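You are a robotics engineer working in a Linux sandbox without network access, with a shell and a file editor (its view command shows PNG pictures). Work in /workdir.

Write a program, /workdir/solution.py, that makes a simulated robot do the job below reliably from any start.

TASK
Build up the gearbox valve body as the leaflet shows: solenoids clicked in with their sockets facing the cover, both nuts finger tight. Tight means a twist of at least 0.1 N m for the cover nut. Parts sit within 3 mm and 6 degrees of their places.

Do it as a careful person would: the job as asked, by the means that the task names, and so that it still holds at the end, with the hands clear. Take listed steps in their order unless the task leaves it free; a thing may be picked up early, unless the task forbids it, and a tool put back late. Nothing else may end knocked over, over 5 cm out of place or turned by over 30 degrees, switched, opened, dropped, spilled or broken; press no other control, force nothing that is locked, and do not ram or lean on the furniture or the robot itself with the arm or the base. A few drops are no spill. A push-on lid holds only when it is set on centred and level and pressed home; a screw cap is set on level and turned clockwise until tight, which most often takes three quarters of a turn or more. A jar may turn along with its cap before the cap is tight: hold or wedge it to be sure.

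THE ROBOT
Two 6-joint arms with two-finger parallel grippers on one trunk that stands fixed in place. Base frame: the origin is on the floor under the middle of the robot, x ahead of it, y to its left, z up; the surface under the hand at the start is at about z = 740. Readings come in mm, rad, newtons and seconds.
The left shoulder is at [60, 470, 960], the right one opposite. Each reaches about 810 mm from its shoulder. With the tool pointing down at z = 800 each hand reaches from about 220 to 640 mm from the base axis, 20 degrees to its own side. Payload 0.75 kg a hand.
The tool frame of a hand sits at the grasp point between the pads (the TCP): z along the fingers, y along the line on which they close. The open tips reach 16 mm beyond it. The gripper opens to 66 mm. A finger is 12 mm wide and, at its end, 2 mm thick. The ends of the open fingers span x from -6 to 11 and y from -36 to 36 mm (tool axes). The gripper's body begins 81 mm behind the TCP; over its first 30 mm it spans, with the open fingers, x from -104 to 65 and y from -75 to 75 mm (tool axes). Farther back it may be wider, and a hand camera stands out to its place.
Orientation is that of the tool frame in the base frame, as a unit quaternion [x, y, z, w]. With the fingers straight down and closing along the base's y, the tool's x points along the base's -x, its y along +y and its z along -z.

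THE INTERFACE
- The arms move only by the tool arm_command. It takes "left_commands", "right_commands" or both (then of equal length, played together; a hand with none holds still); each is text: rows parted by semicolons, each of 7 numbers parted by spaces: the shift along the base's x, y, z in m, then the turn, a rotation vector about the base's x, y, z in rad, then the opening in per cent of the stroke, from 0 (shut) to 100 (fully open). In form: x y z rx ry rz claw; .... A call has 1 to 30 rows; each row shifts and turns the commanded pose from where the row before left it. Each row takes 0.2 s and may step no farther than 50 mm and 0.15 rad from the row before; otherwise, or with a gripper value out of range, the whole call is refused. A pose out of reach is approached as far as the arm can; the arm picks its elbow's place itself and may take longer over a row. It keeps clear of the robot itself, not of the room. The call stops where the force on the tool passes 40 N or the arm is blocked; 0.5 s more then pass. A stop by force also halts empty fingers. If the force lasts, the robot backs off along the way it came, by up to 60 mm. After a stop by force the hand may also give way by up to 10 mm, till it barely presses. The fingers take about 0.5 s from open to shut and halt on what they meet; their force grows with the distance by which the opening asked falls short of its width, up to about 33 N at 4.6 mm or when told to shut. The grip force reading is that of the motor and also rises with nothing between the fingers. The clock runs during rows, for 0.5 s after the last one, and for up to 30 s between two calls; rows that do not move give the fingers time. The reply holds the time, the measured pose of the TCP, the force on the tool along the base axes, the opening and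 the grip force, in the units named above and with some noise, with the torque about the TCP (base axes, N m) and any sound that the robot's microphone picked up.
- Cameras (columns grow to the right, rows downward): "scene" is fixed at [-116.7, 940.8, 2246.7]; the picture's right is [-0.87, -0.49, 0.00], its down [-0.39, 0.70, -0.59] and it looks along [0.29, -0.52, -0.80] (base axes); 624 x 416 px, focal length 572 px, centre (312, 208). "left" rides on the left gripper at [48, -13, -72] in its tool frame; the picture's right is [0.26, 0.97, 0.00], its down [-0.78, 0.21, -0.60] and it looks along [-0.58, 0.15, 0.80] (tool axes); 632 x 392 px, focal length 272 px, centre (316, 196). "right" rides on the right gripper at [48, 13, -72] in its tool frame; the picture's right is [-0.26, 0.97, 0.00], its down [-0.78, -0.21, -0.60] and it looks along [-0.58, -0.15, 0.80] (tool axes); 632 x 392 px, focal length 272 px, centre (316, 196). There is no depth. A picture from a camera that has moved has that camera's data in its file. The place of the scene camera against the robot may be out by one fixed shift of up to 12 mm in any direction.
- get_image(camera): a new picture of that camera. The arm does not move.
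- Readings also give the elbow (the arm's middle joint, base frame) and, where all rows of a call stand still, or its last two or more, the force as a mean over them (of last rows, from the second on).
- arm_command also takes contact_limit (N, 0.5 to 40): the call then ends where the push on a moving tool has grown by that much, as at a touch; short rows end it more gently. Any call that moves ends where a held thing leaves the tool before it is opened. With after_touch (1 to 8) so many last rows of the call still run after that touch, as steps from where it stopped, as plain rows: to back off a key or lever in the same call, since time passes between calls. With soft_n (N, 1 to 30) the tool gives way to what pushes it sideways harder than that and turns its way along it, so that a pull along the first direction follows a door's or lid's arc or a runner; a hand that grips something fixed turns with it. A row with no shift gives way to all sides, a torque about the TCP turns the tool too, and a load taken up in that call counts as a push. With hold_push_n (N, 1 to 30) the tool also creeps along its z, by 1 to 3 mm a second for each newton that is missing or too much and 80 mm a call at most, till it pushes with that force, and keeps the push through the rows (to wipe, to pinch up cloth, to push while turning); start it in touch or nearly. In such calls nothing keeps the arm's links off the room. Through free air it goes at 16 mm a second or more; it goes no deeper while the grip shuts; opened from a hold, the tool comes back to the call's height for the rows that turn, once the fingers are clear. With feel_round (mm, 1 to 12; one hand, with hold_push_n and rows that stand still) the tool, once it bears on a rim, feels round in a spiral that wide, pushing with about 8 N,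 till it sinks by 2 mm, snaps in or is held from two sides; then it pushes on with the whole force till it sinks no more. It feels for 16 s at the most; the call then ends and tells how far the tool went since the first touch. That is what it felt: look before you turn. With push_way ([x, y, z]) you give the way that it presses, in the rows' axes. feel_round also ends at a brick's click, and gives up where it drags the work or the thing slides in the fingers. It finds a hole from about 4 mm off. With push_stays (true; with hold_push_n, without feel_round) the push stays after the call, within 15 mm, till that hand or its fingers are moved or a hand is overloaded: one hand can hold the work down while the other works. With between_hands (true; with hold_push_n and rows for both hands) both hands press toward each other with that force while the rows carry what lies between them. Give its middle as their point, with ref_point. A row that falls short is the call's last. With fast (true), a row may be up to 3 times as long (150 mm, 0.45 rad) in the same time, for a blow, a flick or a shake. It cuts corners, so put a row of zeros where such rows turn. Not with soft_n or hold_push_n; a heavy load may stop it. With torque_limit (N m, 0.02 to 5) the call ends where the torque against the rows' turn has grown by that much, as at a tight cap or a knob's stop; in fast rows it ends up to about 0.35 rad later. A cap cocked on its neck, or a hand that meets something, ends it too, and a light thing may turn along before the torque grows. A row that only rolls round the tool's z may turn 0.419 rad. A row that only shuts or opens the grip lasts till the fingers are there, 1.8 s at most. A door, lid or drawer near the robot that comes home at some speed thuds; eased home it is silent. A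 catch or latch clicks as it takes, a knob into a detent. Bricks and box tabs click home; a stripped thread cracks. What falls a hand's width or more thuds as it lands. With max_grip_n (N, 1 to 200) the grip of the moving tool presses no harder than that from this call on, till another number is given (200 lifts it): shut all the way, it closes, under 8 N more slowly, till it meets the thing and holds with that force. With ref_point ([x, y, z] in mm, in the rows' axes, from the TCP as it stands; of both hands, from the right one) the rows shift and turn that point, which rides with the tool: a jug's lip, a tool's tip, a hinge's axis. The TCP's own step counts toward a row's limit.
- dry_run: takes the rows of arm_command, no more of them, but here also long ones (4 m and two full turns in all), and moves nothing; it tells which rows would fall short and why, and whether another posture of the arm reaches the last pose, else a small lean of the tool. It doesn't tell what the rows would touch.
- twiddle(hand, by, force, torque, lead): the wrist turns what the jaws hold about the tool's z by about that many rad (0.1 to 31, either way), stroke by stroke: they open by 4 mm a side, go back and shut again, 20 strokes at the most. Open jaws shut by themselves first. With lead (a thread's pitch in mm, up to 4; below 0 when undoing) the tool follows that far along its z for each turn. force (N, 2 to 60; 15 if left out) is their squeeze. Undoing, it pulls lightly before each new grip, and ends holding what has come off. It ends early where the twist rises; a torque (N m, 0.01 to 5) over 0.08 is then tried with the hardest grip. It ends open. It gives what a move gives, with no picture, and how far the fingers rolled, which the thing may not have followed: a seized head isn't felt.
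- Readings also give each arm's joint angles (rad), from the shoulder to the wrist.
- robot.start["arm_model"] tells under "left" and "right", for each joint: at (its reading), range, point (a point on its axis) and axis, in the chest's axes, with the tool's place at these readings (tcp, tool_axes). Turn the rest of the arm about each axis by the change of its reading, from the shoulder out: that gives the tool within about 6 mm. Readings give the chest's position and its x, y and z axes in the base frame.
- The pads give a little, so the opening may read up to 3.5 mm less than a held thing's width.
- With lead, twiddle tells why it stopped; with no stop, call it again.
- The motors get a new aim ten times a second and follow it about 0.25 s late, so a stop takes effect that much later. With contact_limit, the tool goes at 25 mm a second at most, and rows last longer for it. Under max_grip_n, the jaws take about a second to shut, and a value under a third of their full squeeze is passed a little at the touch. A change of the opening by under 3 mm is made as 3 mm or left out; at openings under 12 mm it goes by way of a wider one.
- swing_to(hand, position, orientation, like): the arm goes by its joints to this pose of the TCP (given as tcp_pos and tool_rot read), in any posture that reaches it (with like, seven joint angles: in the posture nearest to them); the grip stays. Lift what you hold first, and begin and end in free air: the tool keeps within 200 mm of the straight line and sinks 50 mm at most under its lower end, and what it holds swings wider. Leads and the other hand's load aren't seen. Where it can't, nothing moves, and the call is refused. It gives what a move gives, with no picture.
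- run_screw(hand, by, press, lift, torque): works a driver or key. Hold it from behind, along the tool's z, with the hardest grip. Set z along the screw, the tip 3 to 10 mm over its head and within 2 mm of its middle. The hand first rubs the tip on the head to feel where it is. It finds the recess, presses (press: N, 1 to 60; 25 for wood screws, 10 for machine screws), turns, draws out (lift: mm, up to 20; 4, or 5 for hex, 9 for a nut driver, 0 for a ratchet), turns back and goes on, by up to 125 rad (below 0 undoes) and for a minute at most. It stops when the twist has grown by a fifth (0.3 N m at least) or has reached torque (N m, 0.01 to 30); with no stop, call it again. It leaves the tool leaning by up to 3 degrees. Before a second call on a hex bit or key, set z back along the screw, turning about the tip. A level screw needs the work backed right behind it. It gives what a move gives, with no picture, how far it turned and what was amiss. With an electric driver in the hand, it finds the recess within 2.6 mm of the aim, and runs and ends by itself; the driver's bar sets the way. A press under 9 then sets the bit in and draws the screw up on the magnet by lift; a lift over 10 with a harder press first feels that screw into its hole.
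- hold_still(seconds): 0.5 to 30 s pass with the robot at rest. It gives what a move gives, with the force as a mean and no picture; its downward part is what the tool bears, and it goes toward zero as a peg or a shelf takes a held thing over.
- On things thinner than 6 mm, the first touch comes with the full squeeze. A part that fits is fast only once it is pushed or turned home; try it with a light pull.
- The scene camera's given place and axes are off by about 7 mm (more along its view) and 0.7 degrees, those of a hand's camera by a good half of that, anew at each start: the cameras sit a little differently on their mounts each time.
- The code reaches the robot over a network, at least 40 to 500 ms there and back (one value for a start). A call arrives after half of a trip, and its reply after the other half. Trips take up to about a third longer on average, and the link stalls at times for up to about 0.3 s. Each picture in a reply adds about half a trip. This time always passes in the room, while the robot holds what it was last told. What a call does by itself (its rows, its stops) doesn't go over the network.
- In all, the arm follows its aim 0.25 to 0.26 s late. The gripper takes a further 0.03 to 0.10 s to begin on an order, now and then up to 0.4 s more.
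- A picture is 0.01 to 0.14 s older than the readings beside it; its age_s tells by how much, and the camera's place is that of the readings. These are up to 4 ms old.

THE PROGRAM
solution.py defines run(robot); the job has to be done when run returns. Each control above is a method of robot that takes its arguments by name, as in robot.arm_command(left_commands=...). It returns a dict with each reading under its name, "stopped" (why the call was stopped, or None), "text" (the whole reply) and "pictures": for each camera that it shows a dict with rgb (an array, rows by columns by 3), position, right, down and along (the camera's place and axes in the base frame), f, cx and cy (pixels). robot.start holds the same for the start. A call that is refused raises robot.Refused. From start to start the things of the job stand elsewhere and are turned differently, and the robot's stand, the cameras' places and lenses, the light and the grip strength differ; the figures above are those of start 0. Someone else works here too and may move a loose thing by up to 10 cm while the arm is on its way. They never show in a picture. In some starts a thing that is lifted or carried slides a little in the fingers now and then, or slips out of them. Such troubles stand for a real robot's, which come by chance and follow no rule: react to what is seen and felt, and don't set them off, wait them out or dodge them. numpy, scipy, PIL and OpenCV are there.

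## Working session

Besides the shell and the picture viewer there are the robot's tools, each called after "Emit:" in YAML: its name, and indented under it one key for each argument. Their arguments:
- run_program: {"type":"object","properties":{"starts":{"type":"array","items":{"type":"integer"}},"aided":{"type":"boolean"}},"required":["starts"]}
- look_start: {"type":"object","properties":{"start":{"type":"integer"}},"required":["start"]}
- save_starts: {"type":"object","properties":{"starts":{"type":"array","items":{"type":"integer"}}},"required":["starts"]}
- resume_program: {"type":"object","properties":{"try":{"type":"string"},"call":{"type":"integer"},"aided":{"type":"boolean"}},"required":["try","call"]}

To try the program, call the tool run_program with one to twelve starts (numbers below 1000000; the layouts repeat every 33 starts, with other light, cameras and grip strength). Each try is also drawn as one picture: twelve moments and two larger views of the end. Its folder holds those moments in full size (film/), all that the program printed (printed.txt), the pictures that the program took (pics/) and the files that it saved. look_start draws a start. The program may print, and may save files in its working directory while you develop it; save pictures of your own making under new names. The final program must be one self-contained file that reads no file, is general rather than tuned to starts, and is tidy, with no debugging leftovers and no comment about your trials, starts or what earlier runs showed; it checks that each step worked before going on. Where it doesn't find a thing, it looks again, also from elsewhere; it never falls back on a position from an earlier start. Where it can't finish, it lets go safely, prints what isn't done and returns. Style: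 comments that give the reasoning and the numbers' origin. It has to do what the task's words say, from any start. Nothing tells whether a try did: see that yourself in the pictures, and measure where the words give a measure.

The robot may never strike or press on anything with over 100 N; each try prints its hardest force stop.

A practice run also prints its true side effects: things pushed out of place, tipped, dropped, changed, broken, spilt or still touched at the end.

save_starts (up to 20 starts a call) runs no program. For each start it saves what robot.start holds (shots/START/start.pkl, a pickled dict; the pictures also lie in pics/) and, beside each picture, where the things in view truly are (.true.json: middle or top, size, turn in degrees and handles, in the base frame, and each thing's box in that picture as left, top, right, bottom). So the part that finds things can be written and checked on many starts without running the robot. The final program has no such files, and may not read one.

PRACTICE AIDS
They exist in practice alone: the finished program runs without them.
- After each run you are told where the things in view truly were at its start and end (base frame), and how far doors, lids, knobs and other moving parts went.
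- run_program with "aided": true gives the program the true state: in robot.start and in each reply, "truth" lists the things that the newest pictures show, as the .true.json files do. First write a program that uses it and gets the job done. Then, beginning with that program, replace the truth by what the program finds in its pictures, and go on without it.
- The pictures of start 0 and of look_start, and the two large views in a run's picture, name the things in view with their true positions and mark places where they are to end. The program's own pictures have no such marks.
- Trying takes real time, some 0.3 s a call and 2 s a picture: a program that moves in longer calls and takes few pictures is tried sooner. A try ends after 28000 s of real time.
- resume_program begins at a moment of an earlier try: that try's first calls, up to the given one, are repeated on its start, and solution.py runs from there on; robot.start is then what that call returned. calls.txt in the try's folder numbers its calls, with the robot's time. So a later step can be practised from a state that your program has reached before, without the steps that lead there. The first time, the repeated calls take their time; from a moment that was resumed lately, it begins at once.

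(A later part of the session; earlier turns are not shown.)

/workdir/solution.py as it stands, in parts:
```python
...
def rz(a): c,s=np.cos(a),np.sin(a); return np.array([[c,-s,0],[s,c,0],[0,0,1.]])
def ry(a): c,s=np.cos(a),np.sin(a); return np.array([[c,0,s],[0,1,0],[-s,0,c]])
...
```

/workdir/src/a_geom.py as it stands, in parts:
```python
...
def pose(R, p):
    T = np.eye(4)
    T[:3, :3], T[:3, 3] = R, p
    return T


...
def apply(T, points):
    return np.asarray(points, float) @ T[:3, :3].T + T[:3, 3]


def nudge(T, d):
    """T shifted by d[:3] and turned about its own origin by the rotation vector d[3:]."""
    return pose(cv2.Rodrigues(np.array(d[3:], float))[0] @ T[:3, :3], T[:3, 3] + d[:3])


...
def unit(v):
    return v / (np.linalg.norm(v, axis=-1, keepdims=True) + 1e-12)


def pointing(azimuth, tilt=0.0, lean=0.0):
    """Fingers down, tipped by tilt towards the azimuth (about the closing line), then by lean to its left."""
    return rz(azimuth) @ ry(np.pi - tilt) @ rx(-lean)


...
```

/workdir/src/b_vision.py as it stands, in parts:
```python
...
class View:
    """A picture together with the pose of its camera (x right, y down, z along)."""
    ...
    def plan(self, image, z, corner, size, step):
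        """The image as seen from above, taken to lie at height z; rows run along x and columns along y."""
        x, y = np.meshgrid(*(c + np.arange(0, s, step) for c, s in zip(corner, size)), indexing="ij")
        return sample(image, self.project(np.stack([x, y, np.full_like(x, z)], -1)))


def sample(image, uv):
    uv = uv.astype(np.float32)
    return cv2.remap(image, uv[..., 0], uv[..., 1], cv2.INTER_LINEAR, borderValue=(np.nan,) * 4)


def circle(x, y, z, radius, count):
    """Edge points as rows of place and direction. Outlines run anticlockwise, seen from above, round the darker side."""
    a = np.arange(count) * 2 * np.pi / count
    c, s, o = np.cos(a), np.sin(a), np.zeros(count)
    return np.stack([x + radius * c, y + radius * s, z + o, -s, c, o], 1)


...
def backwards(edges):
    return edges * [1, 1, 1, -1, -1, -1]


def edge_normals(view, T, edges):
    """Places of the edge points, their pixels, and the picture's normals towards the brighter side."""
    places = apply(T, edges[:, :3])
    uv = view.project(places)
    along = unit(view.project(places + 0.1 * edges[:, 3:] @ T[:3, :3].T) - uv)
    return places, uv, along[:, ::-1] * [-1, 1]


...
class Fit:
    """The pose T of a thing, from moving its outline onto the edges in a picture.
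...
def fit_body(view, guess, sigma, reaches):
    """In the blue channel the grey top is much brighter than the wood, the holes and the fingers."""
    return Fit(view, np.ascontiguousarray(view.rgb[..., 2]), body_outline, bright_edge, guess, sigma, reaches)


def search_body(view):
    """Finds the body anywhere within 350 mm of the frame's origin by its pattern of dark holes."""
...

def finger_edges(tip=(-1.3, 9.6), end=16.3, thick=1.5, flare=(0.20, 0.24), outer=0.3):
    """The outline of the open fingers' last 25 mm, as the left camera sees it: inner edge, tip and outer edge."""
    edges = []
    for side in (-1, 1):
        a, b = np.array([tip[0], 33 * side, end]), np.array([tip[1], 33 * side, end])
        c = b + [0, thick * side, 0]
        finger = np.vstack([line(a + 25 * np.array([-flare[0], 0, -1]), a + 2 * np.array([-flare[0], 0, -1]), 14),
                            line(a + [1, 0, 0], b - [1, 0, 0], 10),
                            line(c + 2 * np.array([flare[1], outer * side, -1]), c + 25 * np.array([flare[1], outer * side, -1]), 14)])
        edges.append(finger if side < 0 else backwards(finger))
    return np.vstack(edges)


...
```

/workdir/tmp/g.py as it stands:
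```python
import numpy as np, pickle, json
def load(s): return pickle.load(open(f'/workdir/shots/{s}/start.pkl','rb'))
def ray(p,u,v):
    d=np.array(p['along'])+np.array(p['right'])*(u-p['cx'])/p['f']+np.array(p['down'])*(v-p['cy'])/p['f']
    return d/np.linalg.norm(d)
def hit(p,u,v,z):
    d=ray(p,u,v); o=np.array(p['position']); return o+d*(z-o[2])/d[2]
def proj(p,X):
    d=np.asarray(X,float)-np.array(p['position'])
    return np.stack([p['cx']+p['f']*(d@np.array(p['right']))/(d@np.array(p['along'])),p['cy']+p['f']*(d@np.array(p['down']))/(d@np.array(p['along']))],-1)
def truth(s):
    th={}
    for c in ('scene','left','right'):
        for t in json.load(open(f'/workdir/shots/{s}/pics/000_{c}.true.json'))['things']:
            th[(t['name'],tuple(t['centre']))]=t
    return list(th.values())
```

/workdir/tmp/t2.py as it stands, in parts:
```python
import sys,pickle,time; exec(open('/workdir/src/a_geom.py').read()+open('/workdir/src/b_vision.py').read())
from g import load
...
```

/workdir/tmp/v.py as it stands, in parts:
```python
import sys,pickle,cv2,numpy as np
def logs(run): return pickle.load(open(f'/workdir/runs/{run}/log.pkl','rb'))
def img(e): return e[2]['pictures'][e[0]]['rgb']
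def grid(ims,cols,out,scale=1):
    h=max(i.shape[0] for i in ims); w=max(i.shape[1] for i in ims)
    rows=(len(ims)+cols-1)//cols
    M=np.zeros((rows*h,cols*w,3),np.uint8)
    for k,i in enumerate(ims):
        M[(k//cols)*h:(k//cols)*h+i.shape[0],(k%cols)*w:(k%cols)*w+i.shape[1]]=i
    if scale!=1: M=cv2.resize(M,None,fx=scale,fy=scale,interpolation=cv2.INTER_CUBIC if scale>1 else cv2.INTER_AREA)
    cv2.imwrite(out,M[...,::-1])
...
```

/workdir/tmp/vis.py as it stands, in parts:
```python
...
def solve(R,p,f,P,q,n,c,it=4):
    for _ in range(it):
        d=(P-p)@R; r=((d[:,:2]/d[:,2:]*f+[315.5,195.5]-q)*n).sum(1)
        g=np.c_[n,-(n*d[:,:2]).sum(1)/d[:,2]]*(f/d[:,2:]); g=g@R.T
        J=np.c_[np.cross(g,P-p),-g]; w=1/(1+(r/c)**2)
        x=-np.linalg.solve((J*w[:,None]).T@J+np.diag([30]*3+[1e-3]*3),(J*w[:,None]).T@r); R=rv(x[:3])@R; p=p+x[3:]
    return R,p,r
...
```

```bash
cd /workdir/src; python3 - <<'EOF'
s=open('b_vision.py').read()
i=s.index('def finger_edges')
s=s[:i]+'''def finger_edges():
    """The outline of the open fingers' last 25 mm (inner edge, tip, outer edge), fitted to hand camera pictures."""
    edges = []
    for side in (-1, 1):
        a, b, c = np.array([[-0.35, 33 * side, 16.3], [9.35, 33 * side, 16.3], [9.35, 35.5 * side, 16.3]])
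        inner, outer = np.array([[-0.36, 0.10 * side, -1], [0.21, 0.42 * side, -1]])
        finger = np.vstack([line(a + 25 * inner, a + 3 * inner, 14), line(a + [1.5, 0, 0], b - [1.5, 0, 0], 10),
                            line(c + 4 * outer, c + 25 * outer, 14)])
        edges.append(finger if side < 0 else backwards(finger))
    return np.vstack(edges)


def fit_fingers(view, image):
    """The tool's pose in a view whose camera stands at its nominal place in the tool frame."""
    edges = finger_edges()
    dim = np.log(image + 15)

    def contrast(T):
        _, uv, normal = edge_normals(view, T, edges)
        return np.nansum(np.minimum(sample(dim, (uv + 3 * normal)[None]) - sample(dim, (uv - 3 * normal)[None]), 0.4))

    guess = max((at(*d) for d in itertools.product(range(-10, 11, 2), range(-10, 11, 2), range(-12, 13, 4))), key=contrast)
    # The cameras' mounts are off by some millimetres but by less than half a degree.
    return Fit(view, image, lambda eye: edges, lambda slope, level: slope > 4, guess, [8] * 3 + [0.007] * 3, (8, 5, 3, 2))
'''
open('b_vision.py','w').write(s)
EOF
cat > c_arm.py <<'EOF'


# ---------------------------------------------------------------- one arm

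# Link lengths and joint ranges, from robot.start["arm_model"]. The upper arm is cranked by CRANK.
UPPER_ARM, CRANK, FOREARM, HAND = 305.85, 0.19595, 300.0, 199.7
LONGEST_REACH = 598.0  # of the wrist; straighter than this, the elbow no longer follows well
# The wrist stays bent by 0.3 rad at least, as its two rolls line up at zero.
JOINT_LOW, JOINT_HIGH = np.array([[-2.9, -1.7, 0.1, -2.0, 0.3, -2.9], [2.9, 1.17, 2.9, 2.0, 2.1, 2.9]])
STIFFNESS = np.array([300.0, 450.0, 400.0, 100.0, 200.0, 100.0])  # N m / rad, measured by pressing on the bench
STROKE = 66.0
# Unknowns of the calibration and how large they may be: six joint offsets, the camera's shift and turn on its
# mount, and the shift and turn of the robot's frame against the body.
SPREAD = np.array([0.002, 0.01, 0.01, 0.08, 0.08, 0.08] + [8] * 3 + [0.007] * 3 + [300, 300, 6, 0.3])


def lead(q, way):
    """How far each joint's aim must lie ahead of where it is to stop, moving up (way 1) or down (way -1).

    Friction grows with the load, so the sag and the friction of shoulder and elbow both go by the links' levers.
    The factors are fitted to slow sweeps of each joint in free air.
    """
    a, b, c = np.sin([q[1] + CRANK, q[1] + q[2], q[1] + q[2] + q[4]])
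    up = np.array([2.1, -7.4 * a - 1.7 * b, 1.1 * b - 4.4 * c, 3.0, 3.5 - 1.8 * c, 2.0])
    down = np.array([-2.1, -24.9 * a - 19.7 * b - 2.5 * c, -15.1 * b - 5.0 * c, -3.0, -3.5 - 1.8 * c, -2.0])
    return np.where(way > 0, up, down) / 1000


def eased(length, pace):
    """Fractions of a way, one for each row, that start and end gently and step about pace at the most."""
    count = max(1, int(np.ceil(1.4 * length / pace)))
    u = np.arange(1, count + 1) / count
    return 0.75 * (1 - np.cos(np.pi * u)) / 2 + 0.25 * u


class Arm:
    """An arm with its hand camera. Poses are the true ones in the body's frame; q are joint readings.

    The readings are off by a constant angle in each joint, so these are worked out from pictures of the body.
    """

    def __init__(self, robot, name):
        self.robot, self.name, self.side = robot, name, (-1 if name == "left" else 1)
        self.shoulder = np.array([60.0, -470.0 * self.side, 960.0])
        self.mount = rz(15 * DEG * self.side) @ at(51, 0, -72.3) @ ry(-36.7 * DEG) @ rz(np.pi / 2)
        self.errors, self.sights, self.fingers = np.zeros(16), [], None
        self.way, self.trim, self.opening = np.ones(6), np.zeros(6), STROKE
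        self.read(robot.start)
        self.aim = self.q.copy()

    # -- kinematics

    def links(self, q):
        """The frames after each joint, in the robot's frame."""
        s, frames, T = self.side, [], at(*self.shoulder)
        for step in (rz(s * q[0]), ry(q[1] + CRANK), at(z=UPPER_ARM) @ ry(q[2] - CRANK), at(z=FOREARM) @ rz(s * q[3]),
                     ry(q[4]), rz(s * q[5]) @ at(z=HAND)):
            T = T @ step
            frames.append(T)
        return frames

    def chain(self, q):
        return self.links(q)[-1]

    def unchain(self, T):
        """The joint angles for a pose in the robot's frame, and the wrist's distance from the shoulder."""
        w = T[:3, 3] - HAND * T[:3, 2] - self.shoulder
        waist, reach = np.arctan2(w[1], w[0]), np.linalg.norm(w)
        bend = np.arccos(np.clip((reach ** 2 - UPPER_ARM ** 2 - FOREARM ** 2) / (2 * UPPER_ARM * FOREARM), -1, 1))
        lift = np.arctan2(np.hypot(w[0], w[1]), w[2]) - np.arctan2(FOREARM * np.sin(bend), UPPER_ARM + FOREARM * np.cos(bend))
        M = (rz(waist) @ ry(lift + bend))[:3, :3].T @ T[:3, :3]
        return np.array([self.side * waist, lift - CRANK, bend + CRANK, self.side * np.arctan2(M[1, 2], M[0, 2]),
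                         np.arccos(np.clip(M[2, 2], -1, 1)), self.side * np.arctan2(M[2, 1], -M[2, 0])]), reach

    def base(self, errors=None):
        """The robot's frame in that of the body, which stands about 490 mm ahead with its top at 790 mm."""
        e = self.errors if errors is None else errors
        return at(*e[12:15]) @ rz(e[15]) @ at(-490, -30, -790)

    def tool(self, q=None, errors=None):
        e = self.errors if errors is None else errors
        return self.base(e) @ self.chain((self.q if q is None else q) + e[:6])

    def camera(self, errors=None):
        """The camera's pose in the tool frame."""
        return nudge(self.mount, (self.errors if errors is None else errors)[6:12])

    def joints(self, T):
        q, reach = self.unchain(inv(self.base()) @ T)
        return q - self.errors[:6], reach

    def reaches(self, T):
        q, reach = self.joints(T)
        return reach < LONGEST_REACH and (q > JOINT_LOW).all() and (q < JOINT_HIGH).all()

    def outward(self, point):
        """The azimuth from the shoulder to a point."""
        d = np.asarray(point)[:2] - apply(self.base(), self.shoulder)[:2]
        return np.arctan2(d[1], d[0])

    def jacobian(self, point):
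        """Shift of a point that rides on the tool, and the tool's turn, for each joint's turn."""
        frames = [self.base() @ T for T in self.links(self.q + self.errors[:6])]
        axes = [T[:3, k] * (self.side if k == 2 else 1) for T, k in zip(frames, (2, 1, 1, 2, 1, 2))]
        return np.array([np.r_[np.cross(a, point - T[:3, 3]), a] for a, T in zip(axes, frames)]).T

    # -- moving

    def read(self, reply):
        self.reply = reply
        self.q = self.unchain(pose(Rotation.from_quat(reply[self.name + "_tool_rot"]).as_matrix(), reply[self.name + "_tcp_pos"]))[0]
        self.width = reply[self.name + "_opening"]

    def swing(self, T):
        """Goes to T in free air. Unlike rows, this also tells exactly what the commanded pose is."""
        q = self.joints(T)[0]
        self.way = np.sign(q - self.q)
        self.aim = q + lead(q, self.way)
        A = self.chain(self.aim)
        self.read(self.robot.swing_to(hand=self.name, position=A[:3, 3].tolist(),
                                      orientation=Rotation.from_matrix(A[:3, :3]).as_quat().tolist()))

    def send(self, aims, **options):
        """Plays joint aims as rows. Returns False where the robot stopped them."""
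        claw, rows, last = np.clip(100 * self.opening / STROKE, 0, 100), [], self.aim
        for aim in aims:
            d = gap(self.chain(last), self.chain(aim))
            count = int(max(np.linalg.norm(d[:3]) / 45, np.linalg.norm(d[3:]) / 0.135)) + 1
            poses = [self.chain(last + (aim - last) * k / count) for k in range(count + 1)]
            rows += [gap(A, B) / [1000, 1000, 1000, 1, 1, 1] for A, B in zip(poses, poses[1:])]
            last = aim
        for first in range(0, len(rows), 30):
            text = ";".join(" ".join(f"{v:.6f}" for v in (*row, claw)) for row in rows[first:first + 30])
            self.read(self.robot.arm_command(**{self.name + "_commands": text}, **options))
            if self.reply["stopped"]:
                self.aim = self.q.copy()  # after a stop the commanded pose is the measured one
                return False
        self.aim = last
        return True

    def follow(self, path, extra=0.0, **options):
        """Moves through joint readings, each aim set ahead by the friction and sag to be expected."""
        aims, last = [], self.q
        for q in path:
            moving = abs(q - last) > 0.0015
            self.way, last = np.where(moving, np.sign(q - last), self.way), np.where(moving, q, last)
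            aims.append(q + lead(q, self.way) + self.trim + extra)
        return self.send(aims, **options)

    def line(self, start, end, pace):
        d = gap(start, end)
        return [self.joints(nudge(start, u * d))[0] for u in eased(max(np.linalg.norm(d[:3]), 250 * np.linalg.norm(d[3:])), pace)]

    def arc(self, start, end, pace):
        """A way that is straight in the joints, and so stays within reach."""
        a, b = self.joints(start)[0], self.joints(end)[0]
        length = max(np.linalg.norm(gap(start, end)[:3]), 250 * abs(b - a).max())
        return [a + u * (b - a) for u in eased(length, pace)]

    def move(self, T, pace=25.0, **options):
        return self.follow(self.line(self.tool(), T, pace), **options)

    def settle(self, T, point=(0, 0, 0), tolerance=0.5, height=1.5):
        """Corrects until the point (tool frame) is within tolerance sideways and within height of where T puts it."""
        for _ in range(7):
            now = self.tool()
            miss = np.r_[apply(T, point) - apply(now, point), gap(now, T)[3:]]
            if np.hypot(*miss[:2]) < tolerance and abs(miss[2]) < height and np.linalg.norm(miss[3:]) < 0.02:
                return True
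            # Damped, since the aims scatter by some mrad in a way that hardly moves the tool.
            J = self.jacobian(apply(now, point)) * np.array([1, 1, 0.5, 60, 60, 60])[:, None]
            step = np.linalg.solve(J.T @ J + 50.0 ** 2 * np.eye(6), J.T @ (miss * [1, 1, 0.5, 60, 60, 60]))
            self.way = np.where(abs(step) > [0.0005, 0.002, 0.001, 0.001, 0.001, 0.002], np.sign(step), self.way)
            self.trim = np.clip(self.trim + 0.6 * step, -0.03, 0.03)
            q = self.joints(T)[0]
            self.send([q + lead(q, self.way) + self.trim])
        return False

    def grip(self, opening, force=200):
        """Sets the opening in mm and returns the width that the fingers stop at."""
        self.opening = opening
        self.send([self.aim], max_grip_n=force)
        return self.width

    # -- looking

    def look(self):
        picture = self.robot.get_image(camera=self.name)["pictures"][self.name]
        return View(picture, self.tool() @ self.camera())

    def facing(self, point, attitude, distance, row=110.0):
        """The tool pose with this attitude that shows the point in that picture row, which the fingers leave free."""
        ray = unit(np.array([0, (row - 196) / 272, 1]))
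        return at(*(np.array(point) - apply(attitude @ self.camera(), distance * ray))) @ attitude

    def learn(self, view, fit):
        """Takes a sight of the body into the calibration and moves the view to where it then stands."""
        # The readings are good to about 0.25 mm and 1.2 mrad at the tool.
        lever = np.eye(6)
        lever[:3, 3:] = np.cross(np.eye(3), fit.T[:3, 3] - self.tool()[:3, 3]).T
        cov = 0.3 * fit.cov + lever @ np.diag([0.25 ** 2] * 3 + [0.0012 ** 2] * 3) @ lever.T
        self.sights.append((self.q.copy(), inv(view.T) @ fit.T, np.linalg.cholesky(np.linalg.inv(cov)).T))
        self.calibrate()
        view.T = self.tool() @ self.camera()

    def calibrate(self):
        def misses(x):
            e = x * SPREAD
            camera = self.camera(e)
            out = [x] + [weight @ gap(np.eye(4), self.tool(q, e) @ camera @ seen) for q, seen, weight in self.sights[-30:]]
            if self.fingers:
                out.append(self.fingers[1] @ gap(np.eye(4), camera @ self.fingers[0]))
            return np.concatenate(out)

        self.errors = least_squares(misses, self.errors / SPREAD, loss="soft_l1", f_scale=2.0, x_scale="jac", max_nfev=12).x * SPREAD

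    def learn_fingers(self, views):
        """Finds the camera's place against the open fingers, which alone stay dark in all of the views."""
        view = views[-1]
        view = View({"rgb": view.rgb, "f": view.f, "cx": view.centre[0] + 0.5, "cy": view.centre[1] + 0.5}, self.mount)
        fit = fit_fingers(view, np.median([v.rgb.max(2) for v in views], 0).astype(np.float32))
        if fit.share > 0.6:
            self.fingers = (inv(self.mount) @ fit.T, np.linalg.cholesky(np.linalg.inv(0.3 * fit.cov)).T)
            self.calibrate()
EOF
cat > z_dev.py <<'EOF'


# ---- development harness
import pickle as _pickle, traceback as _tb, time as _time
np.set_printoptions(suppress=True, linewidth=220, precision=2)
LOG = []
_TXT = []
def note(*a):
    _TXT.append(' '.join(str(np.round(x, 2)) if isinstance(x, (float, np.ndarray, np.floating)) else str(x) for x in a))
class _Rec:
    def __init__(s, robot): s._r = robot; s.start = robot.start; s.Refused = robot.Refused; s.n = 0; s.t = 0
    def __getattr__(s, k):
        f = getattr(s._r, k)
        def call(**kw):
            r = f(**kw); s.n += 1; s.t = r.get('t', s.t)
            x = [l for l in r['text'].split('\n') if not l.startswith(('t:', 'left_', 'right_', 'chest', 'left joints', 'right joints', 'taken'))]
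            if x or r.get('stopped'): note('  #%d t=%.1f' % (s.n, s.t), k, r.get('stopped'), x)
            LOG.append(('call', s.n, k, kw, {a: b for a, b in r.items() if a not in ('pictures',)}))
            return r
        return call
_look = Arm.look
def _look2(self):
    v = _look(self); v.id = self.robot.n
    LOG.append(('view', v.id, self.name, cv2.imencode('.png', v.rgb.astype(np.uint8))[1], v.T.copy(), v.f, self.tool(), self.width, self.q.copy(), self.errors.copy()))
    return v
Arm.look = _look2
_run = run
def run(robot):
    t0 = _time.process_time()
    try: _run(_Rec(robot))
    except BaseException: note(_tb.format_exc()); print(_tb.format_exc()[-600:])
    finally:
        note('cpu', _time.process_time() - t0)
        _pickle.dump(LOG, open('log.pkl', 'wb')); open('notes.txt', 'w').write('\n'.join(_TXT) + '\n')
EOF
cat > x1.py <<'EOF'

def calibrate(arm):
    s = -arm.side
    arm.swing(arm.facing((0, 30 * s, 0), pointing(arm.outward((0, 0))), 300, 130))
    view = arm.look(); fit = search_body(view); note(arm.name, 'search', fit.hits, fit.share, gap(np.eye(4), fit.T))
    arm.learn(view, fit); views = [view]
    for (x, y), turn, tilt, lean, dist in (((0, 40), 45, 0, 0, 210), ((0, 40), -45, 0, 0, 210), ((0, 60), 0, -20, 0, 220), ((0, 0), 0, 25, 0, 190), ((0, 50), 0, 0, 22, 200),
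                                     ((0, 50), 0, 0, -22, 200), ((0, 90), 90, 0, 0, 180), ((0, 80), -90, 0, 0, 180), ((0, -20), 0, 15, 0, 260), ((0, 70), 20, 0, 0, 160)):
        for back in range(0, 200, 20):
            p = np.array([x, y * s, 0.]); az = arm.outward(p); p[:2] -= back * np.array([np.cos(az), np.sin(az)])
            T = arm.facing(p, pointing(az, tilt * DEG, lean * DEG) @ rz(turn * DEG * s), dist)
            if arm.reaches(T): break
        arm.follow(arm.arc(arm.tool(), T, 40)); e0 = gap(arm.tool(), T); arm.send([arm.aim])
        view = arm.look(); views.append(view)
        fits = [fit_body(view, np.eye(4), [20] * 3 + [.1] * 3, (16, 12, 8, 5, 3, 2)), search_body(view)]
        fit = max(fits, key=lambda f: f.hits)
        note(back, T[2, 3], 'arrive', e0[:3], [f.hits for f in fits], fit.share, gap(np.eye(4), fit.T) * [1, 1, 1, 57, 57, 57])
        if fit.hits > 100: arm.learn(view, fit)
        if len(views) == 5: arm.learn_fingers(views)
        note('    ', arm.errors * ([1e3] * 6 + [1] * 3 + [1e3] * 3 + [1] * 3 + [1e3]))

def run(robot):
    arms = [Arm(robot, 'left'), Arm(robot, 'right')]
    for a in arms[::-1]: a.swing(at(-170, -a.side * 400 - 30, 210) @ pointing(0))
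    for a in arms:
        s = -a.side
        if a.name == 'right': a.errors[12:] = arms[0].errors[12:]
        calibrate(a)
        rng = np.random.default_rng(0)
        for k in range(10):
            p = np.array([rng.uniform(-150, 30), s * rng.uniform(100, 300), rng.uniform(70, 100)]); T = at(*p) @ pointing(rng.uniform(-1, 1), 0)
            if not a.reaches(T): continue
            a.follow(a.arc(a.tool(), at(z=30) @ T, 40) + a.line(at(z=30) @ T, T, 15)); e = gap(a.tool(), T); n = robot.n
            ok = a.settle(T, (0, 0, 40)); e2 = gap(a.tool(), T); n = robot.n - n
            T2 = at(z=-10) @ T; a.move(T2, 5)
            note('settle', e[:3], ok, n, e2 * [1, 1, 1, 57, 57, 57], 'down', gap(a.tool(), T2)[:3], a.trim * 1e3)
        B = a.base()
        for p, tilt, turn, d in (((400, 300), -15, 0, 330), ((400, 300), -15, 0, 220), ((600, 250), 0, 0, 330), ((580, 380), 0, 0, 330), ((620, 200), 20, 0, 300)):
            p = apply(B, (p[0], p[1] * s - (40 if s > 0 else -40), 740)); T = a.facing(p, pointing(a.outward(p), tilt * DEG), d)
            if a.reaches(T): a.follow(a.arc(a.tool(), T, 40)); a.look()
        a.follow(a.arc(a.tool(), at(-170, s * 400 - 30, 210) @ pointing(0), 40))
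EOF
cat > /workdir/tmp/build.sh <<'EOF'
#!/bin/bash
cd /workdir/src; cat [a-h]_*.py $1 z_dev.py > ../solution.py; python3 -m py_compile ../solution.py; rm -rf ../__pycache__
EOF
chmod +x /workdir/tmp/build.sh; /workdir/tmp/build.sh x1.py
```

```text
(no output)
```

Emit:
run_program:
  starts: [0,12,18]

```text
start 0: the program ran to its end; ended at 271 s after 194 calls; force stops 0; side effects: none; picture: runs/010_start0/film.png
truly, at the start (base frame, mm): accumulator piston middle [607.0, -87.0, 752.0], turned -97.0 degrees; coil spring middle [381.0, -180.0, 762.0], turned -59.0 degrees; accumulator piston middle [589.0, -137.0, 752.0], turned -99.0 degrees; coil spring middle [408.0, -223.0, 762.0], turned -59.0 degrees; accumulator piston middle [580.0, -229.0, 752.0], turned -61.0 degrees; coil spring middle [355.0, -137.0, 762.0], turned -59.0 degrees; oil screen middle [305.0, -151.0, 766.0], turned -59.0 degrees; oil screen middle [326.0, -185.0, 766.0], turned -59.0 degrees; feed pipe middle [361.0, -242.0, 772.0], turned -59.0 degrees; accumulator cover middle [609.0, 335.0, 755.0], turned -104.0 degrees; shift solenoid middle [415.0, 468.0, 781.0], turned -59.0 degrees; shift solenoid middle [442.0, 425.0, 781.0], turned -59.0 degrees; shift solenoid middle [468.0, 383.0, 781.0], turned -59.0 degrees; shift solenoid middle [361.0, 435.0, 781.0], turned -59.0 degrees; shift solenoid middle [387.0, 392.0, 781.0], turned -59.0 degrees; shift solenoid middle [413.0, 349.0, 781.0], turned -59.0 degrees
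truly, at the end (base frame, mm): accumulator piston middle [607.0, -87.0, 752.0], turned -97.0 degrees; coil spring middle [381.0, -180.0, 762.0], turned -59.0 degrees; accumulator piston middle [589.0, -137.0, 752.0], turned -99.0 degrees; coil spring middle [408.0, -223.0, 762.0], turned -59.0 degrees; accumulator piston middle [580.0, -229.0, 752.0], turned -61.0 degrees; coil spring middle [355.0, -137.0, 762.0], turned -59.0 degrees; oil screen middle [305.0, -151.0, 766.0], turned -59.0 degrees; oil screen middle [326.0, -185.0, 766.0], turned -59.0 degrees; feed pipe middle [361.0, -242.0, 772.0], turned -59.0 degrees; accumulator cover middle [609.0, 335.0, 755.0], turned -104.0 degrees; shift solenoid middle [415.0, 468.0, 781.0], turned -59.0 degrees; shift solenoid middle [442.0, 425.0, 781.0], turned -59.0 degrees; shift solenoid middle [468.0, 383.0, 781.0], turned -59.0 degrees; shift solenoid middle [361.0, 435.0, 781.0], turned -59.0 degrees; shift solenoid middle [387.0, 392.0, 781.0], turned -59.0 degrees; cover nut middle [679.0, -193.0, 746.0], turned -109.0 degrees

start 12: the program ran to its end; ended at 333 s after 212 calls; force stops 0; side effects: none; picture: runs/010_start12/film.png
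truly, at the start (base frame, mm): accumulator piston middle [653.0, -161.0, 752.0], turned -114.0 degrees; coil spring middle [493.0, -330.0, 762.0], turned -96.0 degrees; accumulator piston middle [558.0, -269.0, 752.0], turned -71.0 degrees; coil spring middle [487.0, -380.0, 762.0], turned -96.0 degrees; accumulator piston middle [653.0, -398.0, 752.0], turned -113.0 degrees; coil spring middle [498.0, -280.0, 762.0], turned -96.0 degrees; oil screen middle [450.0, -260.0, 766.0], turned -96.0 degrees; oil screen middle [446.0, -300.0, 766.0], turned -96.0 degrees; feed pipe middle [439.0, -366.0, 772.0], turned -96.0 degrees; accumulator cover middle [673.0, 136.0, 755.0], turned -89.0 degrees; shift solenoid middle [464.0, 295.0, 781.0], turned -79.0 degrees; shift solenoid middle [473.0, 246.0, 781.0], turned -79.0 degrees; shift solenoid middle [483.0, 197.0, 781.0], turned -79.0 degrees; shift solenoid middle [401.0, 282.0, 781.0], turned -79.0 degrees; shift solenoid middle [410.0, 233.0, 781.0], turned -79.0 degrees; shift solenoid middle [420.0, 184.0, 781.0], turned -79.0 degrees
truly, at the end (base frame, mm): accumulator piston middle [653.0, -161.0, 752.0], turned -114.0 degrees; coil spring middle [493.0, -330.0, 762.0], turned -96.0 degrees; accumulator piston middle [558.0, -269.0, 752.0], turned -71.0 degrees; coil spring middle [487.0, -380.0, 762.0], turned -96.0 degrees; accumulator piston middle [653.0, -398.0, 752.0], turned -113.0 degrees; coil spring middle [498.0, -280.0, 762.0], turned -96.0 degrees; oil screen middle [450.0, -260.0, 766.0], turned -96.0 degrees; oil screen middle [446.0, -300.0, 766.0], turned -96.0 degrees; feed pipe middle [439.0, -366.0, 772.0], turned -96.0 degrees; accumulator cover middle [673.0, 136.0, 755.0],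 turned -89.0 degrees; shift solenoid middle [464.0, 295.0, 781.0], turned -79.0 degrees; shift solenoid middle [473.0, 246.0, 781.0], turned -79.0 degrees; shift solenoid middle [483.0, 197.0, 781.0], turned -79.0 degrees; shift solenoid middle [401.0, 282.0, 781.0], turned -79.0 degrees; shift solenoid middle [410.0, 233.0, 781.0], turned -79.0 degrees; shift solenoid middle [420.0, 184.0, 781.0], turned -79.0 degrees

start 18: the program ran to its end; ended at 309 s after 190 calls; force stops 0; side effects: none; picture: runs/010_start18/film.png
truly, at the start (base frame, mm): accumulator piston middle [488.0, -132.0, 752.0], turned -74.0 degrees; coil spring middle [375.0, -194.0, 762.0], turned -70.0 degrees; accumulator piston middle [481.0, -250.0, 752.0], turned -102.0 degrees; coil spring middle [392.0, -241.0, 762.0], turned -70.0 degrees; accumulator piston middle [461.0, -311.0, 752.0], turned -108.0 degrees; coil spring middle [358.0, -147.0, 762.0], turned -70.0 degrees; oil screen middle [306.0, -149.0, 766.0], turned -70.0 degrees; oil screen middle [320.0, -187.0, 766.0], turned -70.0 degrees; feed pipe middle [342.0, -250.0, 772.0], turned -70.0 degrees; accumulator cover middle [527.0, 346.0, 755.0], turned -79.0 degrees; shift solenoid middle [358.0, 437.0, 781.0], turned -53.0 degrees; shift solenoid middle [388.0, 397.0, 781.0], turned -53.0 degrees; shift solenoid middle [418.0, 357.0, 781.0], turned -53.0 degrees; shift solenoid middle [307.0, 399.0, 781.0], turned -53.0 degrees; shift solenoid middle [337.0, 359.0, 781.0], turned -53.0 degrees; shift solenoid middle [366.0, 319.0, 781.0], turned -53.0 degrees
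truly, at the end (base frame, mm): accumulator piston middle [488.0, -132.0, 752.0], turned -74.0 degrees; coil spring middle [375.0, -194.0, 762.0], turned -70.0 degrees; accumulator piston middle [481.0, -250.0, 752.0], turned -102.0 degrees; coil spring middle [392.0, -241.0, 762.0], turned -70.0 degrees; accumulator piston middle [461.0, -311.0, 752.0], turned -108.0 degrees; coil spring middle [358.0, -147.0, 762.0], turned -70.0 degrees; oil screen middle [320.0, -187.0, 766.0], turned -70.0 degrees; feed pipe middle [342.0, -250.0, 772.0], turned -70.0 degrees; accumulator cover middle [527.0, 346.0, 755.0], turned -79.0 degrees; shift solenoid middle [358.0, 437.0, 781.0], turned -53.0 degrees; shift solenoid middle [388.0, 397.0, 781.0], turned -53.0 degrees; shift solenoid middle [418.0, 357.0, 781.0], turned -53.0 degrees; shift solenoid middle [307.0, 399.0, 781.0], turned -53.0 degrees; shift solenoid middle [337.0, 359.0, 781.0], turned -53.0 degrees; shift solenoid middle [366.0, 319.0, 781.0], turned -53.0 degrees; cover nut middle [678.0, -189.0, 746.0], turned -89.0 degrees
```

```bash
cd /workdir/runs; cat 010_start12/notes.txt
```

```text
left search 322 0.8 [-13.54 -59.89   9.76  -0.08   0.08   0.01]
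40 126.64 arrive [ 1.17  0.04 -1.  ] [389, 389] 0.98 [ 2.37  0.1   5.07 -2.97  2.83  0.47]
     [  9.78   0.02  -4.89 -78.08  -8.16 -20.09  -4.38  -5.09   3.31 -24.61  19.92   3.3   -7.27  45.21  -3.18  15.54]
40 130.18 arrive [-0.19  0.2   0.24] [305, 305] 0.81 [ 3.01  1.76 -0.56 -0.1   2.03 -0.13]
     [  -4.97    6.77   -1.4  -109.22  -15.77   -1.51    0.99   -1.      2.82   -3.43    5.36   -0.78  -22.46   29.4    -0.4   -22.22]
140 136.56 arrive [1.29 0.01 0.08] [329, 329] 0.84 [-1.52 -0.76  0.25 -0.25  0.29 -0.  ]
     [   0.      4.09    1.01 -110.09  -14.75   13.39    1.03   -1.05    1.39   -2.66    5.4    -0.07  -20.58   30.74   -2.58  -31.37]
0 94.87 arrive [ 0.58 -0.69 -0.13] [326, 326] 0.93 [-0.71  0.46 -0.27  0.04  0.04 -0.04]
     [  -0.11    5.35   -3.65 -109.08  -12.49   14.41    2.33   -1.22    1.81   -3.98    5.88    2.15  -19.71   30.34   -2.83  -30.31]
40 108.9 arrive [0.75 0.57 0.08] [316, 316] 0.79 [ 0.17 -0.5   0.65  0.01 -0.1  -0.12]
     [   0.     10.95   -8.74 -108.97  -11.29   15.52    2.45   -1.12    1.82   -3.19    4.64    3.17  -19.97   30.94   -1.32  -30.04]
40 111.19 arrive [-1.83 -1.77  1.16] [335, 335] 0.83 [-0.32  0.33 -0.45 -0.17 -0.04  0.1 ]
     [   0.      7.52   -6.69 -108.08   -9.99   16.67    2.39   -1.22    1.81   -4.03    5.23    2.63  -19.47   30.53   -2.47  -32.02]
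20 99.78 arrive [ 0.34  0.46 -0.55] [273, 273] 0.69 [ 1.54  0.05  0.16 -0.18  0.09  0.09]
     [   0.      6.93   -6.02 -109.01   -9.77   16.67    2.4    -1.13    1.83   -3.29    5.04    3.1   -19.62   30.24   -2.57  -31.69]
20 99.8 arrive [ 1.05  0.33 -0.48] [180, 180] 0.97 [-0.71 -1.58 -0.55  0.04  0.16 -0.04]
     [   0.      7.25   -6.3  -109.7    -9.56   16.6     2.43   -1.05    1.85   -2.55    4.54    3.46  -19.64   30.26   -2.4   -31.15]
0 161.81 arrive [ 0.65 -0.91  0.07] [357, 357] 0.98 [ 0.52  0.06 -0.04 -0.03  0.04 -0.02]
     [   0.      7.11   -6.27 -109.7    -9.51   17.11    2.42   -1.06    1.85   -2.61    4.62    3.4   -19.72   30.22   -2.45  -31.72]
20 80.89 arrive [ 0.73  0.65 -0.77] [327, 327] 0.83 [-0.07  0.25  0.03 -0.08  0.07 -0.04]
     [   0.      6.09   -5.42 -109.82   -9.45   17.31    2.4    -1.07    1.85   -2.73    4.82    3.32  -19.67   30.05   -2.76  -31.91]
settle [ 1.79 -0.33 -0.02] True 1 [ 0.43 -0.17  0.05  0.05  0.21 -0.08] down [0.2  1.01 0.42] [-0.96  1.18 -2.21 -0.05 -1.68 -0.21]
settle [ 0.56 -0.49 -0.58] False 7 [ 1.14  0.27  0.94  0.02 -0.23 -0.1 ] down [ 1.48 -0.42  0.08] [-1.87  2.54 -3.13  1.91  2.38 -0.85]
settle [-0.31 -0.74  0.16] False 7 [ 0.64  0.54  0.23  0.14 -0.09  0.16] down [ 0.08 -0.43  0.05] [ 0.76  2.67 -3.8  -0.22 -0.54  1.29]
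settle [ 1.65  0.19 -0.33] False 7 [-0.78  1.96 -1.22  0.19  0.11 -0.02] down [ 1.02  0.17 -1.09] [-1.88  0.31 -6.81  1.47  2.   -5.14]
settle [-0.77 -0.68 -2.52] True 3 [ 0.45 -0.02 -0.25 -0.03  0.01  0.09] down [ 0.26  0.08 -0.04] [-0.67  4.36 -7.64  1.74  2.79 -4.63]
settle [-0.49  1.26  0.42] False 7 [-0.05  0.41 -0.31  0.32  0.27  0.03] down [0.36 0.77 0.85] [-0.26  4.42 -6.27  0.63 -0.68 -5.16]
settle [-1.68  0.81 -0.6 ] True 3 [-0.19 -0.06 -0.75 -0.13 -0.02 -0.26] down [ 1.27 -0.11 -1.06] [-0.97  0.5  -0.84  2.34  1.91 -4.54]
settle [ 1.06 -0.29 -0.58] False 7 [-1.38 -0.01 -0.5   0.06  0.45 -0.11] down [ 0.79  0.38 -0.43] [-2.19 -0.29 -1.98  1.66 -0.6  -0.94]
settle [-0.15  0.07 -1.5 ] True 1 [-0.14  0.07 -1.4   0.2   0.2   0.19] down [ 0.19  0.04 -0.81] [-2.31  1.9  -1.98  1.9  -0.76  0.06]
settle [-0.74 -0.08 -0.8 ] True 5 [ 0.39  0.17 -0.61  0.14  0.16 -0.4 ] down [ 1.04 -0.52 -0.43] [-0.44  4.2  -1.4   2.3  -1.13 -1.06]
right search 390 0.96 [-12.81 -14.35   1.34  -0.    -0.03  -0.09]
20 126.61 arrive [-0.05  0.85  0.22] [365, 365] 0.98 [-6.25 -2.66 -2.1  -0.32 -1.78  0.42]
     [ 0.   -0.41 -3.34 28.07 23.4  17.37  3.94 -2.15  2.51 -0.38 -0.76  0.25  2.94 47.58 -1.4  60.78]
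20 128.54 arrive [0.54 1.54 1.21] [327, 327] 0.86 [-1.15  2.18 -0.11  0.09  0.03  0.  ]
     [  0.    -4.12 -10.53  26.53  35.66 -38.41   2.51  -3.69   6.72  -1.07  -0.86  -0.13   8.29  46.14  -1.28   4.67]
120 139.83 arrive [ 0.29 -0.26 -0.52] [362, 362] 0.89 [-0.21 -1.91 -0.11 -0.25 -0.02  0.05]
     [  0.    -2.4  -15.04  26.    38.24 -49.92   2.53  -3.91   3.22  -1.38  -1.23  -0.2    9.05  45.77  -5.17  -6.88]
0 96.35 arrive [-1.82  1.2   0.18] [339, 339] 0.95 [ 2.54  2.13 -0.87 -0.07  0.    0.02]
     [  0.2    2.83  -4.69  27.01  21.58 -43.52   3.71  -3.89   2.18   0.12  -0.68  -3.34   8.23  45.18  -0.16  -3.81]
20 112.92 arrive [-1.15  0.42  1.15] [339, 339] 0.86 [-0.43 -0.28  0.38 -0.04 -0.06  0.15]
     [  0.     6.07  -2.9   26.67  17.35 -42.63   3.77  -3.98   2.22  -0.45  -1.44  -3.93   7.96  45.2    2.12  -3.42]
20 107.33 arrive [ 0.83 -2.57 -1.12] [310, 310] 0.8 [-0.99 -0.83 -0.93 -0.04 -0.03 -0.01]
     [  0.     2.37   0.75  25.32  17.6  -42.74   3.8   -4.13   2.22  -1.66  -1.75  -4.72   8.53  45.94   1.26  -4.41]
0 99.88 arrive [-0.49  0.33  1.64] [271, 271] 0.68 [ 1.68 -0.13  0.22 -0.11  0.08  0.05]
     [  0.     1.8    1.32  25.62  17.86 -43.52   3.82  -4.07   2.27  -1.21  -2.31  -4.41   8.57  45.96   1.05  -4.97]
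0 99.9 arrive [0.16 0.15 0.26] [163, 163] 0.98 [-0.49  1.67  0.1   0.03 -0.14  0.11]
     [  0.     2.65   0.7   25.47  18.24 -43.85   3.84  -4.08   2.33  -1.3   -2.95  -4.4    8.66  45.83   1.34  -5.44]
0 161.65 arrive [-1.03  1.32  0.42] [354, 354] 0.99 [-0.03  0.04 -0.45  0.03 -0.04 -0.02]
     [  0.     4.2   -0.38  25.44  17.69 -43.83   3.83  -4.08   2.33  -1.29  -2.82  -4.4    8.46  45.65   1.94  -5.37]
0 81.04 arrive [-1.6   1.24 -0.1 ] [317, 317] 0.84 [-0.   -0.42 -0.36  0.08  0.02 -0.12]
     [  0.     2.56   0.85  25.32  17.97 -43.78   3.81  -4.07   2.32  -1.24  -2.57  -4.36   8.6   45.92   1.46  -5.12]
settle [ 0.68  2.39 -0.04] True 2 [-0.04  0.41  0.67 -0.11  0.21  0.11] down [ 0.14 -0.46 -0.26] [ 1.84  1.09 -3.95  1.82 -0.94 -1.25]
settle [-1.33  0.34 -1.64] False 7 [ 0.49  0.73  0.92  0.11 -0.16  0.12] down [ 0.19 -0.1  -0.29] [ 3.08  1.56 -2.1   1.19 -0.2   3.66]
settle [ 0.29 -0.22 -0.41] True 0 [ 0.29 -0.22 -0.41  0.02  0.23  0.09] down [ 0.59 -1.44 -0.13] [ 3.08  1.56 -2.1   1.19 -0.2   3.66]
settle [ 2.26 -1.76  0.18] True 1 [ 0.06 -0.06  0.52 -0.07  0.25 -0.07] down [0.58 1.27 2.29] [ 0.68  1.97 -3.19 -0.6  -0.47  2.92]
settle [-1.55  1.26  0.83] True 6 [ 0.06 -0.44 -1.17 -0.05 -0.05 -0.09] down [ 0.85 -0.88 -0.49] [ 1.83  0.08 -2.96  1.74  0.79  4.91]
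settle [-0.3   0.02 -0.7 ] True 0 [-0.3   0.02 -0.7  -0.14  0.16 -0.29] down [-0.63 -0.11 -1.21] [ 1.83  0.08 -2.96  1.74  0.79  4.91]
settle [-0.56  1.08 -0.68] False 7 [ 0.04  0.78  1.19  0.24 -0.19  0.03] down [-0.18 -0.57  0.98] [ 1.21  1.73 -3.16 -0.25 -0.3   5.74]
settle [-0.78  1.38 -0.08] True 3 [-0.08  0.37  0.79  0.14 -0.07 -0.19] down [-0.49  0.04 -0.01] [ 1.27 -0.33 -4.38 -1.2   1.22  3.81]
settle [-1.43  0.1  -1.65] True 1 [-0.43  0.21 -0.17 -0.02  0.02  0.29] down [-0.27 -0.31 -1.07] [ 2.65  1.14 -2.79 -1.07  0.88  3.47]
settle [-1.8   1.09  0.62] False 7 [-1.11 -1.1   0.21 -0.19  0.14  0.15] down [ 0.11  0.57 -1.2 ] [ 2.25 -2.88  0.31  0.05  1.9   4.7 ]
cpu 7.46
```

```bash
cd /workdir/tmp; cat > d.py <<'EOF'
import sys,pickle,time,glob
for _f in sorted(glob.glob('/workdir/src/[a-h]_*.py')): exec(compile(open(_f).read(),_f,'exec'))
np.set_printoptions(suppress=True,linewidth=200,precision=2)
from v import grid,plot
def log(run): return pickle.load(open(f'/workdir/runs/{run}/log.pkl','rb'))
def views(run,L=None):
    out=[]
    for e in (L or log(run)):
        if e[0]=='view':
            v=View(dict(rgb=cv2.imdecode(e[3],1),f=e[5],cx=316,cy=196),e[4]); v.id,v.name,v.tool,v.width,v.q,v.errors=e[1],e[2],*e[6:10]; out.append(v)
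    return out
def u8(v,gam=1): return (255*(np.clip(v.rgb,0,255)/255)**gam).astype(np.uint8)
def lab(im,t): im=np.ascontiguousarray(im); cv2.putText(im,str(t),(4,im.shape[0]-6),0,.6,(0,255,0),2); return im
def dots(im,uv,s=1,c=(0,255,0)):
    for p in uv:
        if np.isfinite(p).all() and abs(p).max()<5000: cv2.circle(im,tuple(np.round(((p+.5)*s-.5)*8).astype(int)),6,c,-1,cv2.LINE_AA,3)
EOF
python3 -c "
from d import *
V=views('010_start12'); print([(v.id,v.name) for v in V])
grid([lab(u8(v),v.id) for v in V[11:16]+V[27:]],2,'a.png')"
```

```text
[(4, 'left'), (7, 'left'), (10, 'left'), (13, 'left'), (16, 'left'), (19, 'left'), (22, 'left'), (25, 'left'), (29, 'left'), (32, 'left'), (35, 'left'), (105, 'left'), (107, 'left'), (109, 'left'), (111, 'left'), (113, 'left'), (116, 'right'), (119, 'right'), (122, 'right'), (125, 'right'), (128, 'right'), (131, 'right'), (134, 'right'), (137, 'right'), (141, 'right'), (144, 'right'), (147, 'right'), (203, 'right'), (205, 'right'), (207, 'right'), (209, 'right'), (211, 'right')]
```

View /workdir/tmp/a.png

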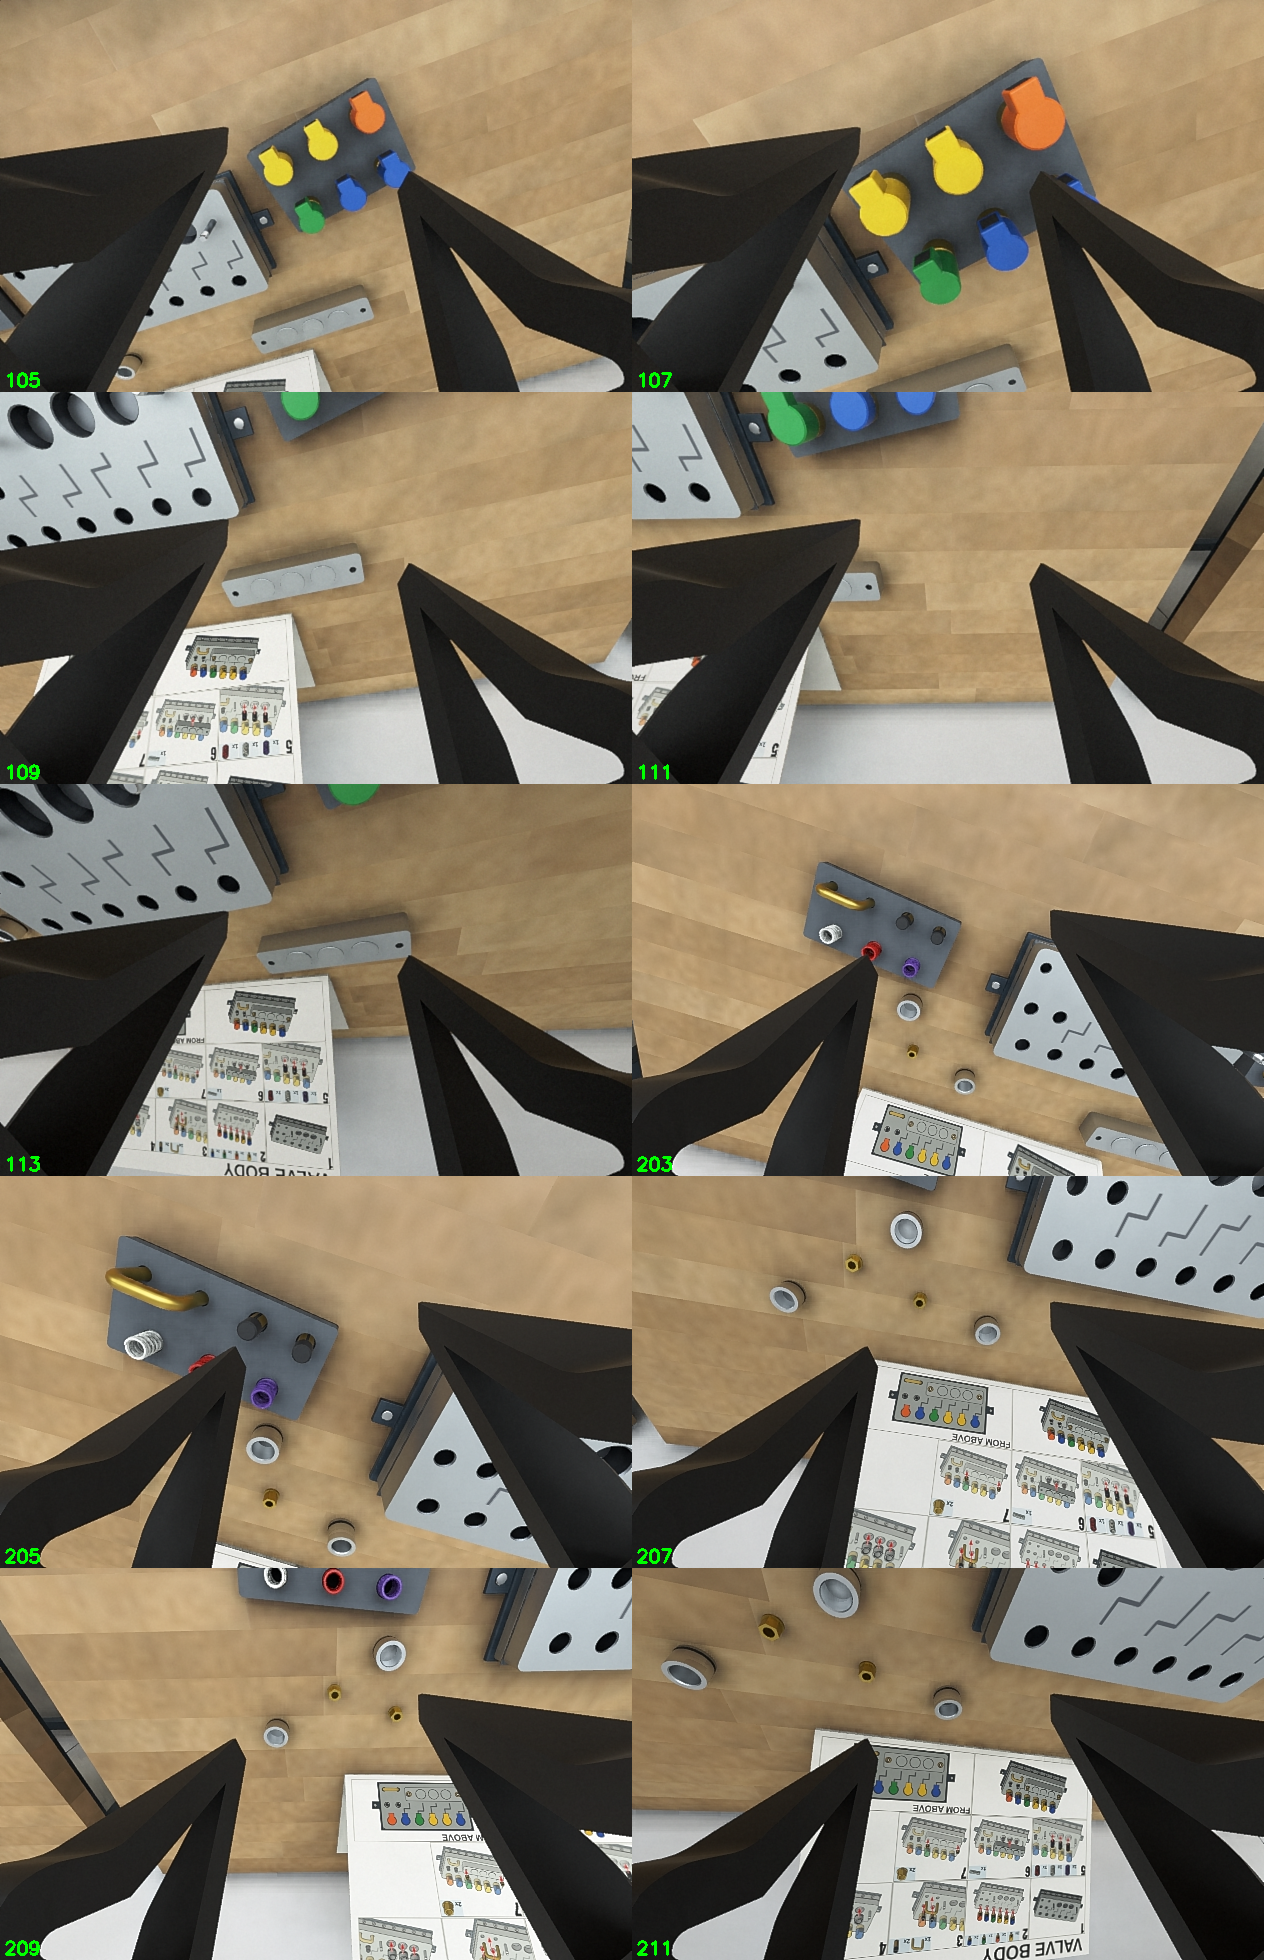

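```bash
cd /workdir/tmp; cat > t3.py <<'EOF'
from d import *
from g import truth
ims=[]
for run,s,by in (('010_start0',0,80),('010_start12',12,-20)):
  V=views(run)
  for k,z,c in ((11,24,(-220,130)),(27,-12,(-230,-420)),(29,-26,(10,-420))):
    v=V[k]; im=np.nan_to_num(v.plan(v.rgb,z,c,(240,300),.6)).astype(np.uint8)
    for t in truth(s):
        p=(np.array(t['centre'][:2])-[490,by]-c)/.6; cv2.drawMarker(im,(int(round(p[1])),int(round(p[0]))),(0,255,255),0,12)
    ims.append(im[::-1,::-1])
grid(ims,3,'a.png')
EOF
python3 t3.py
```

```text
(no output)
```

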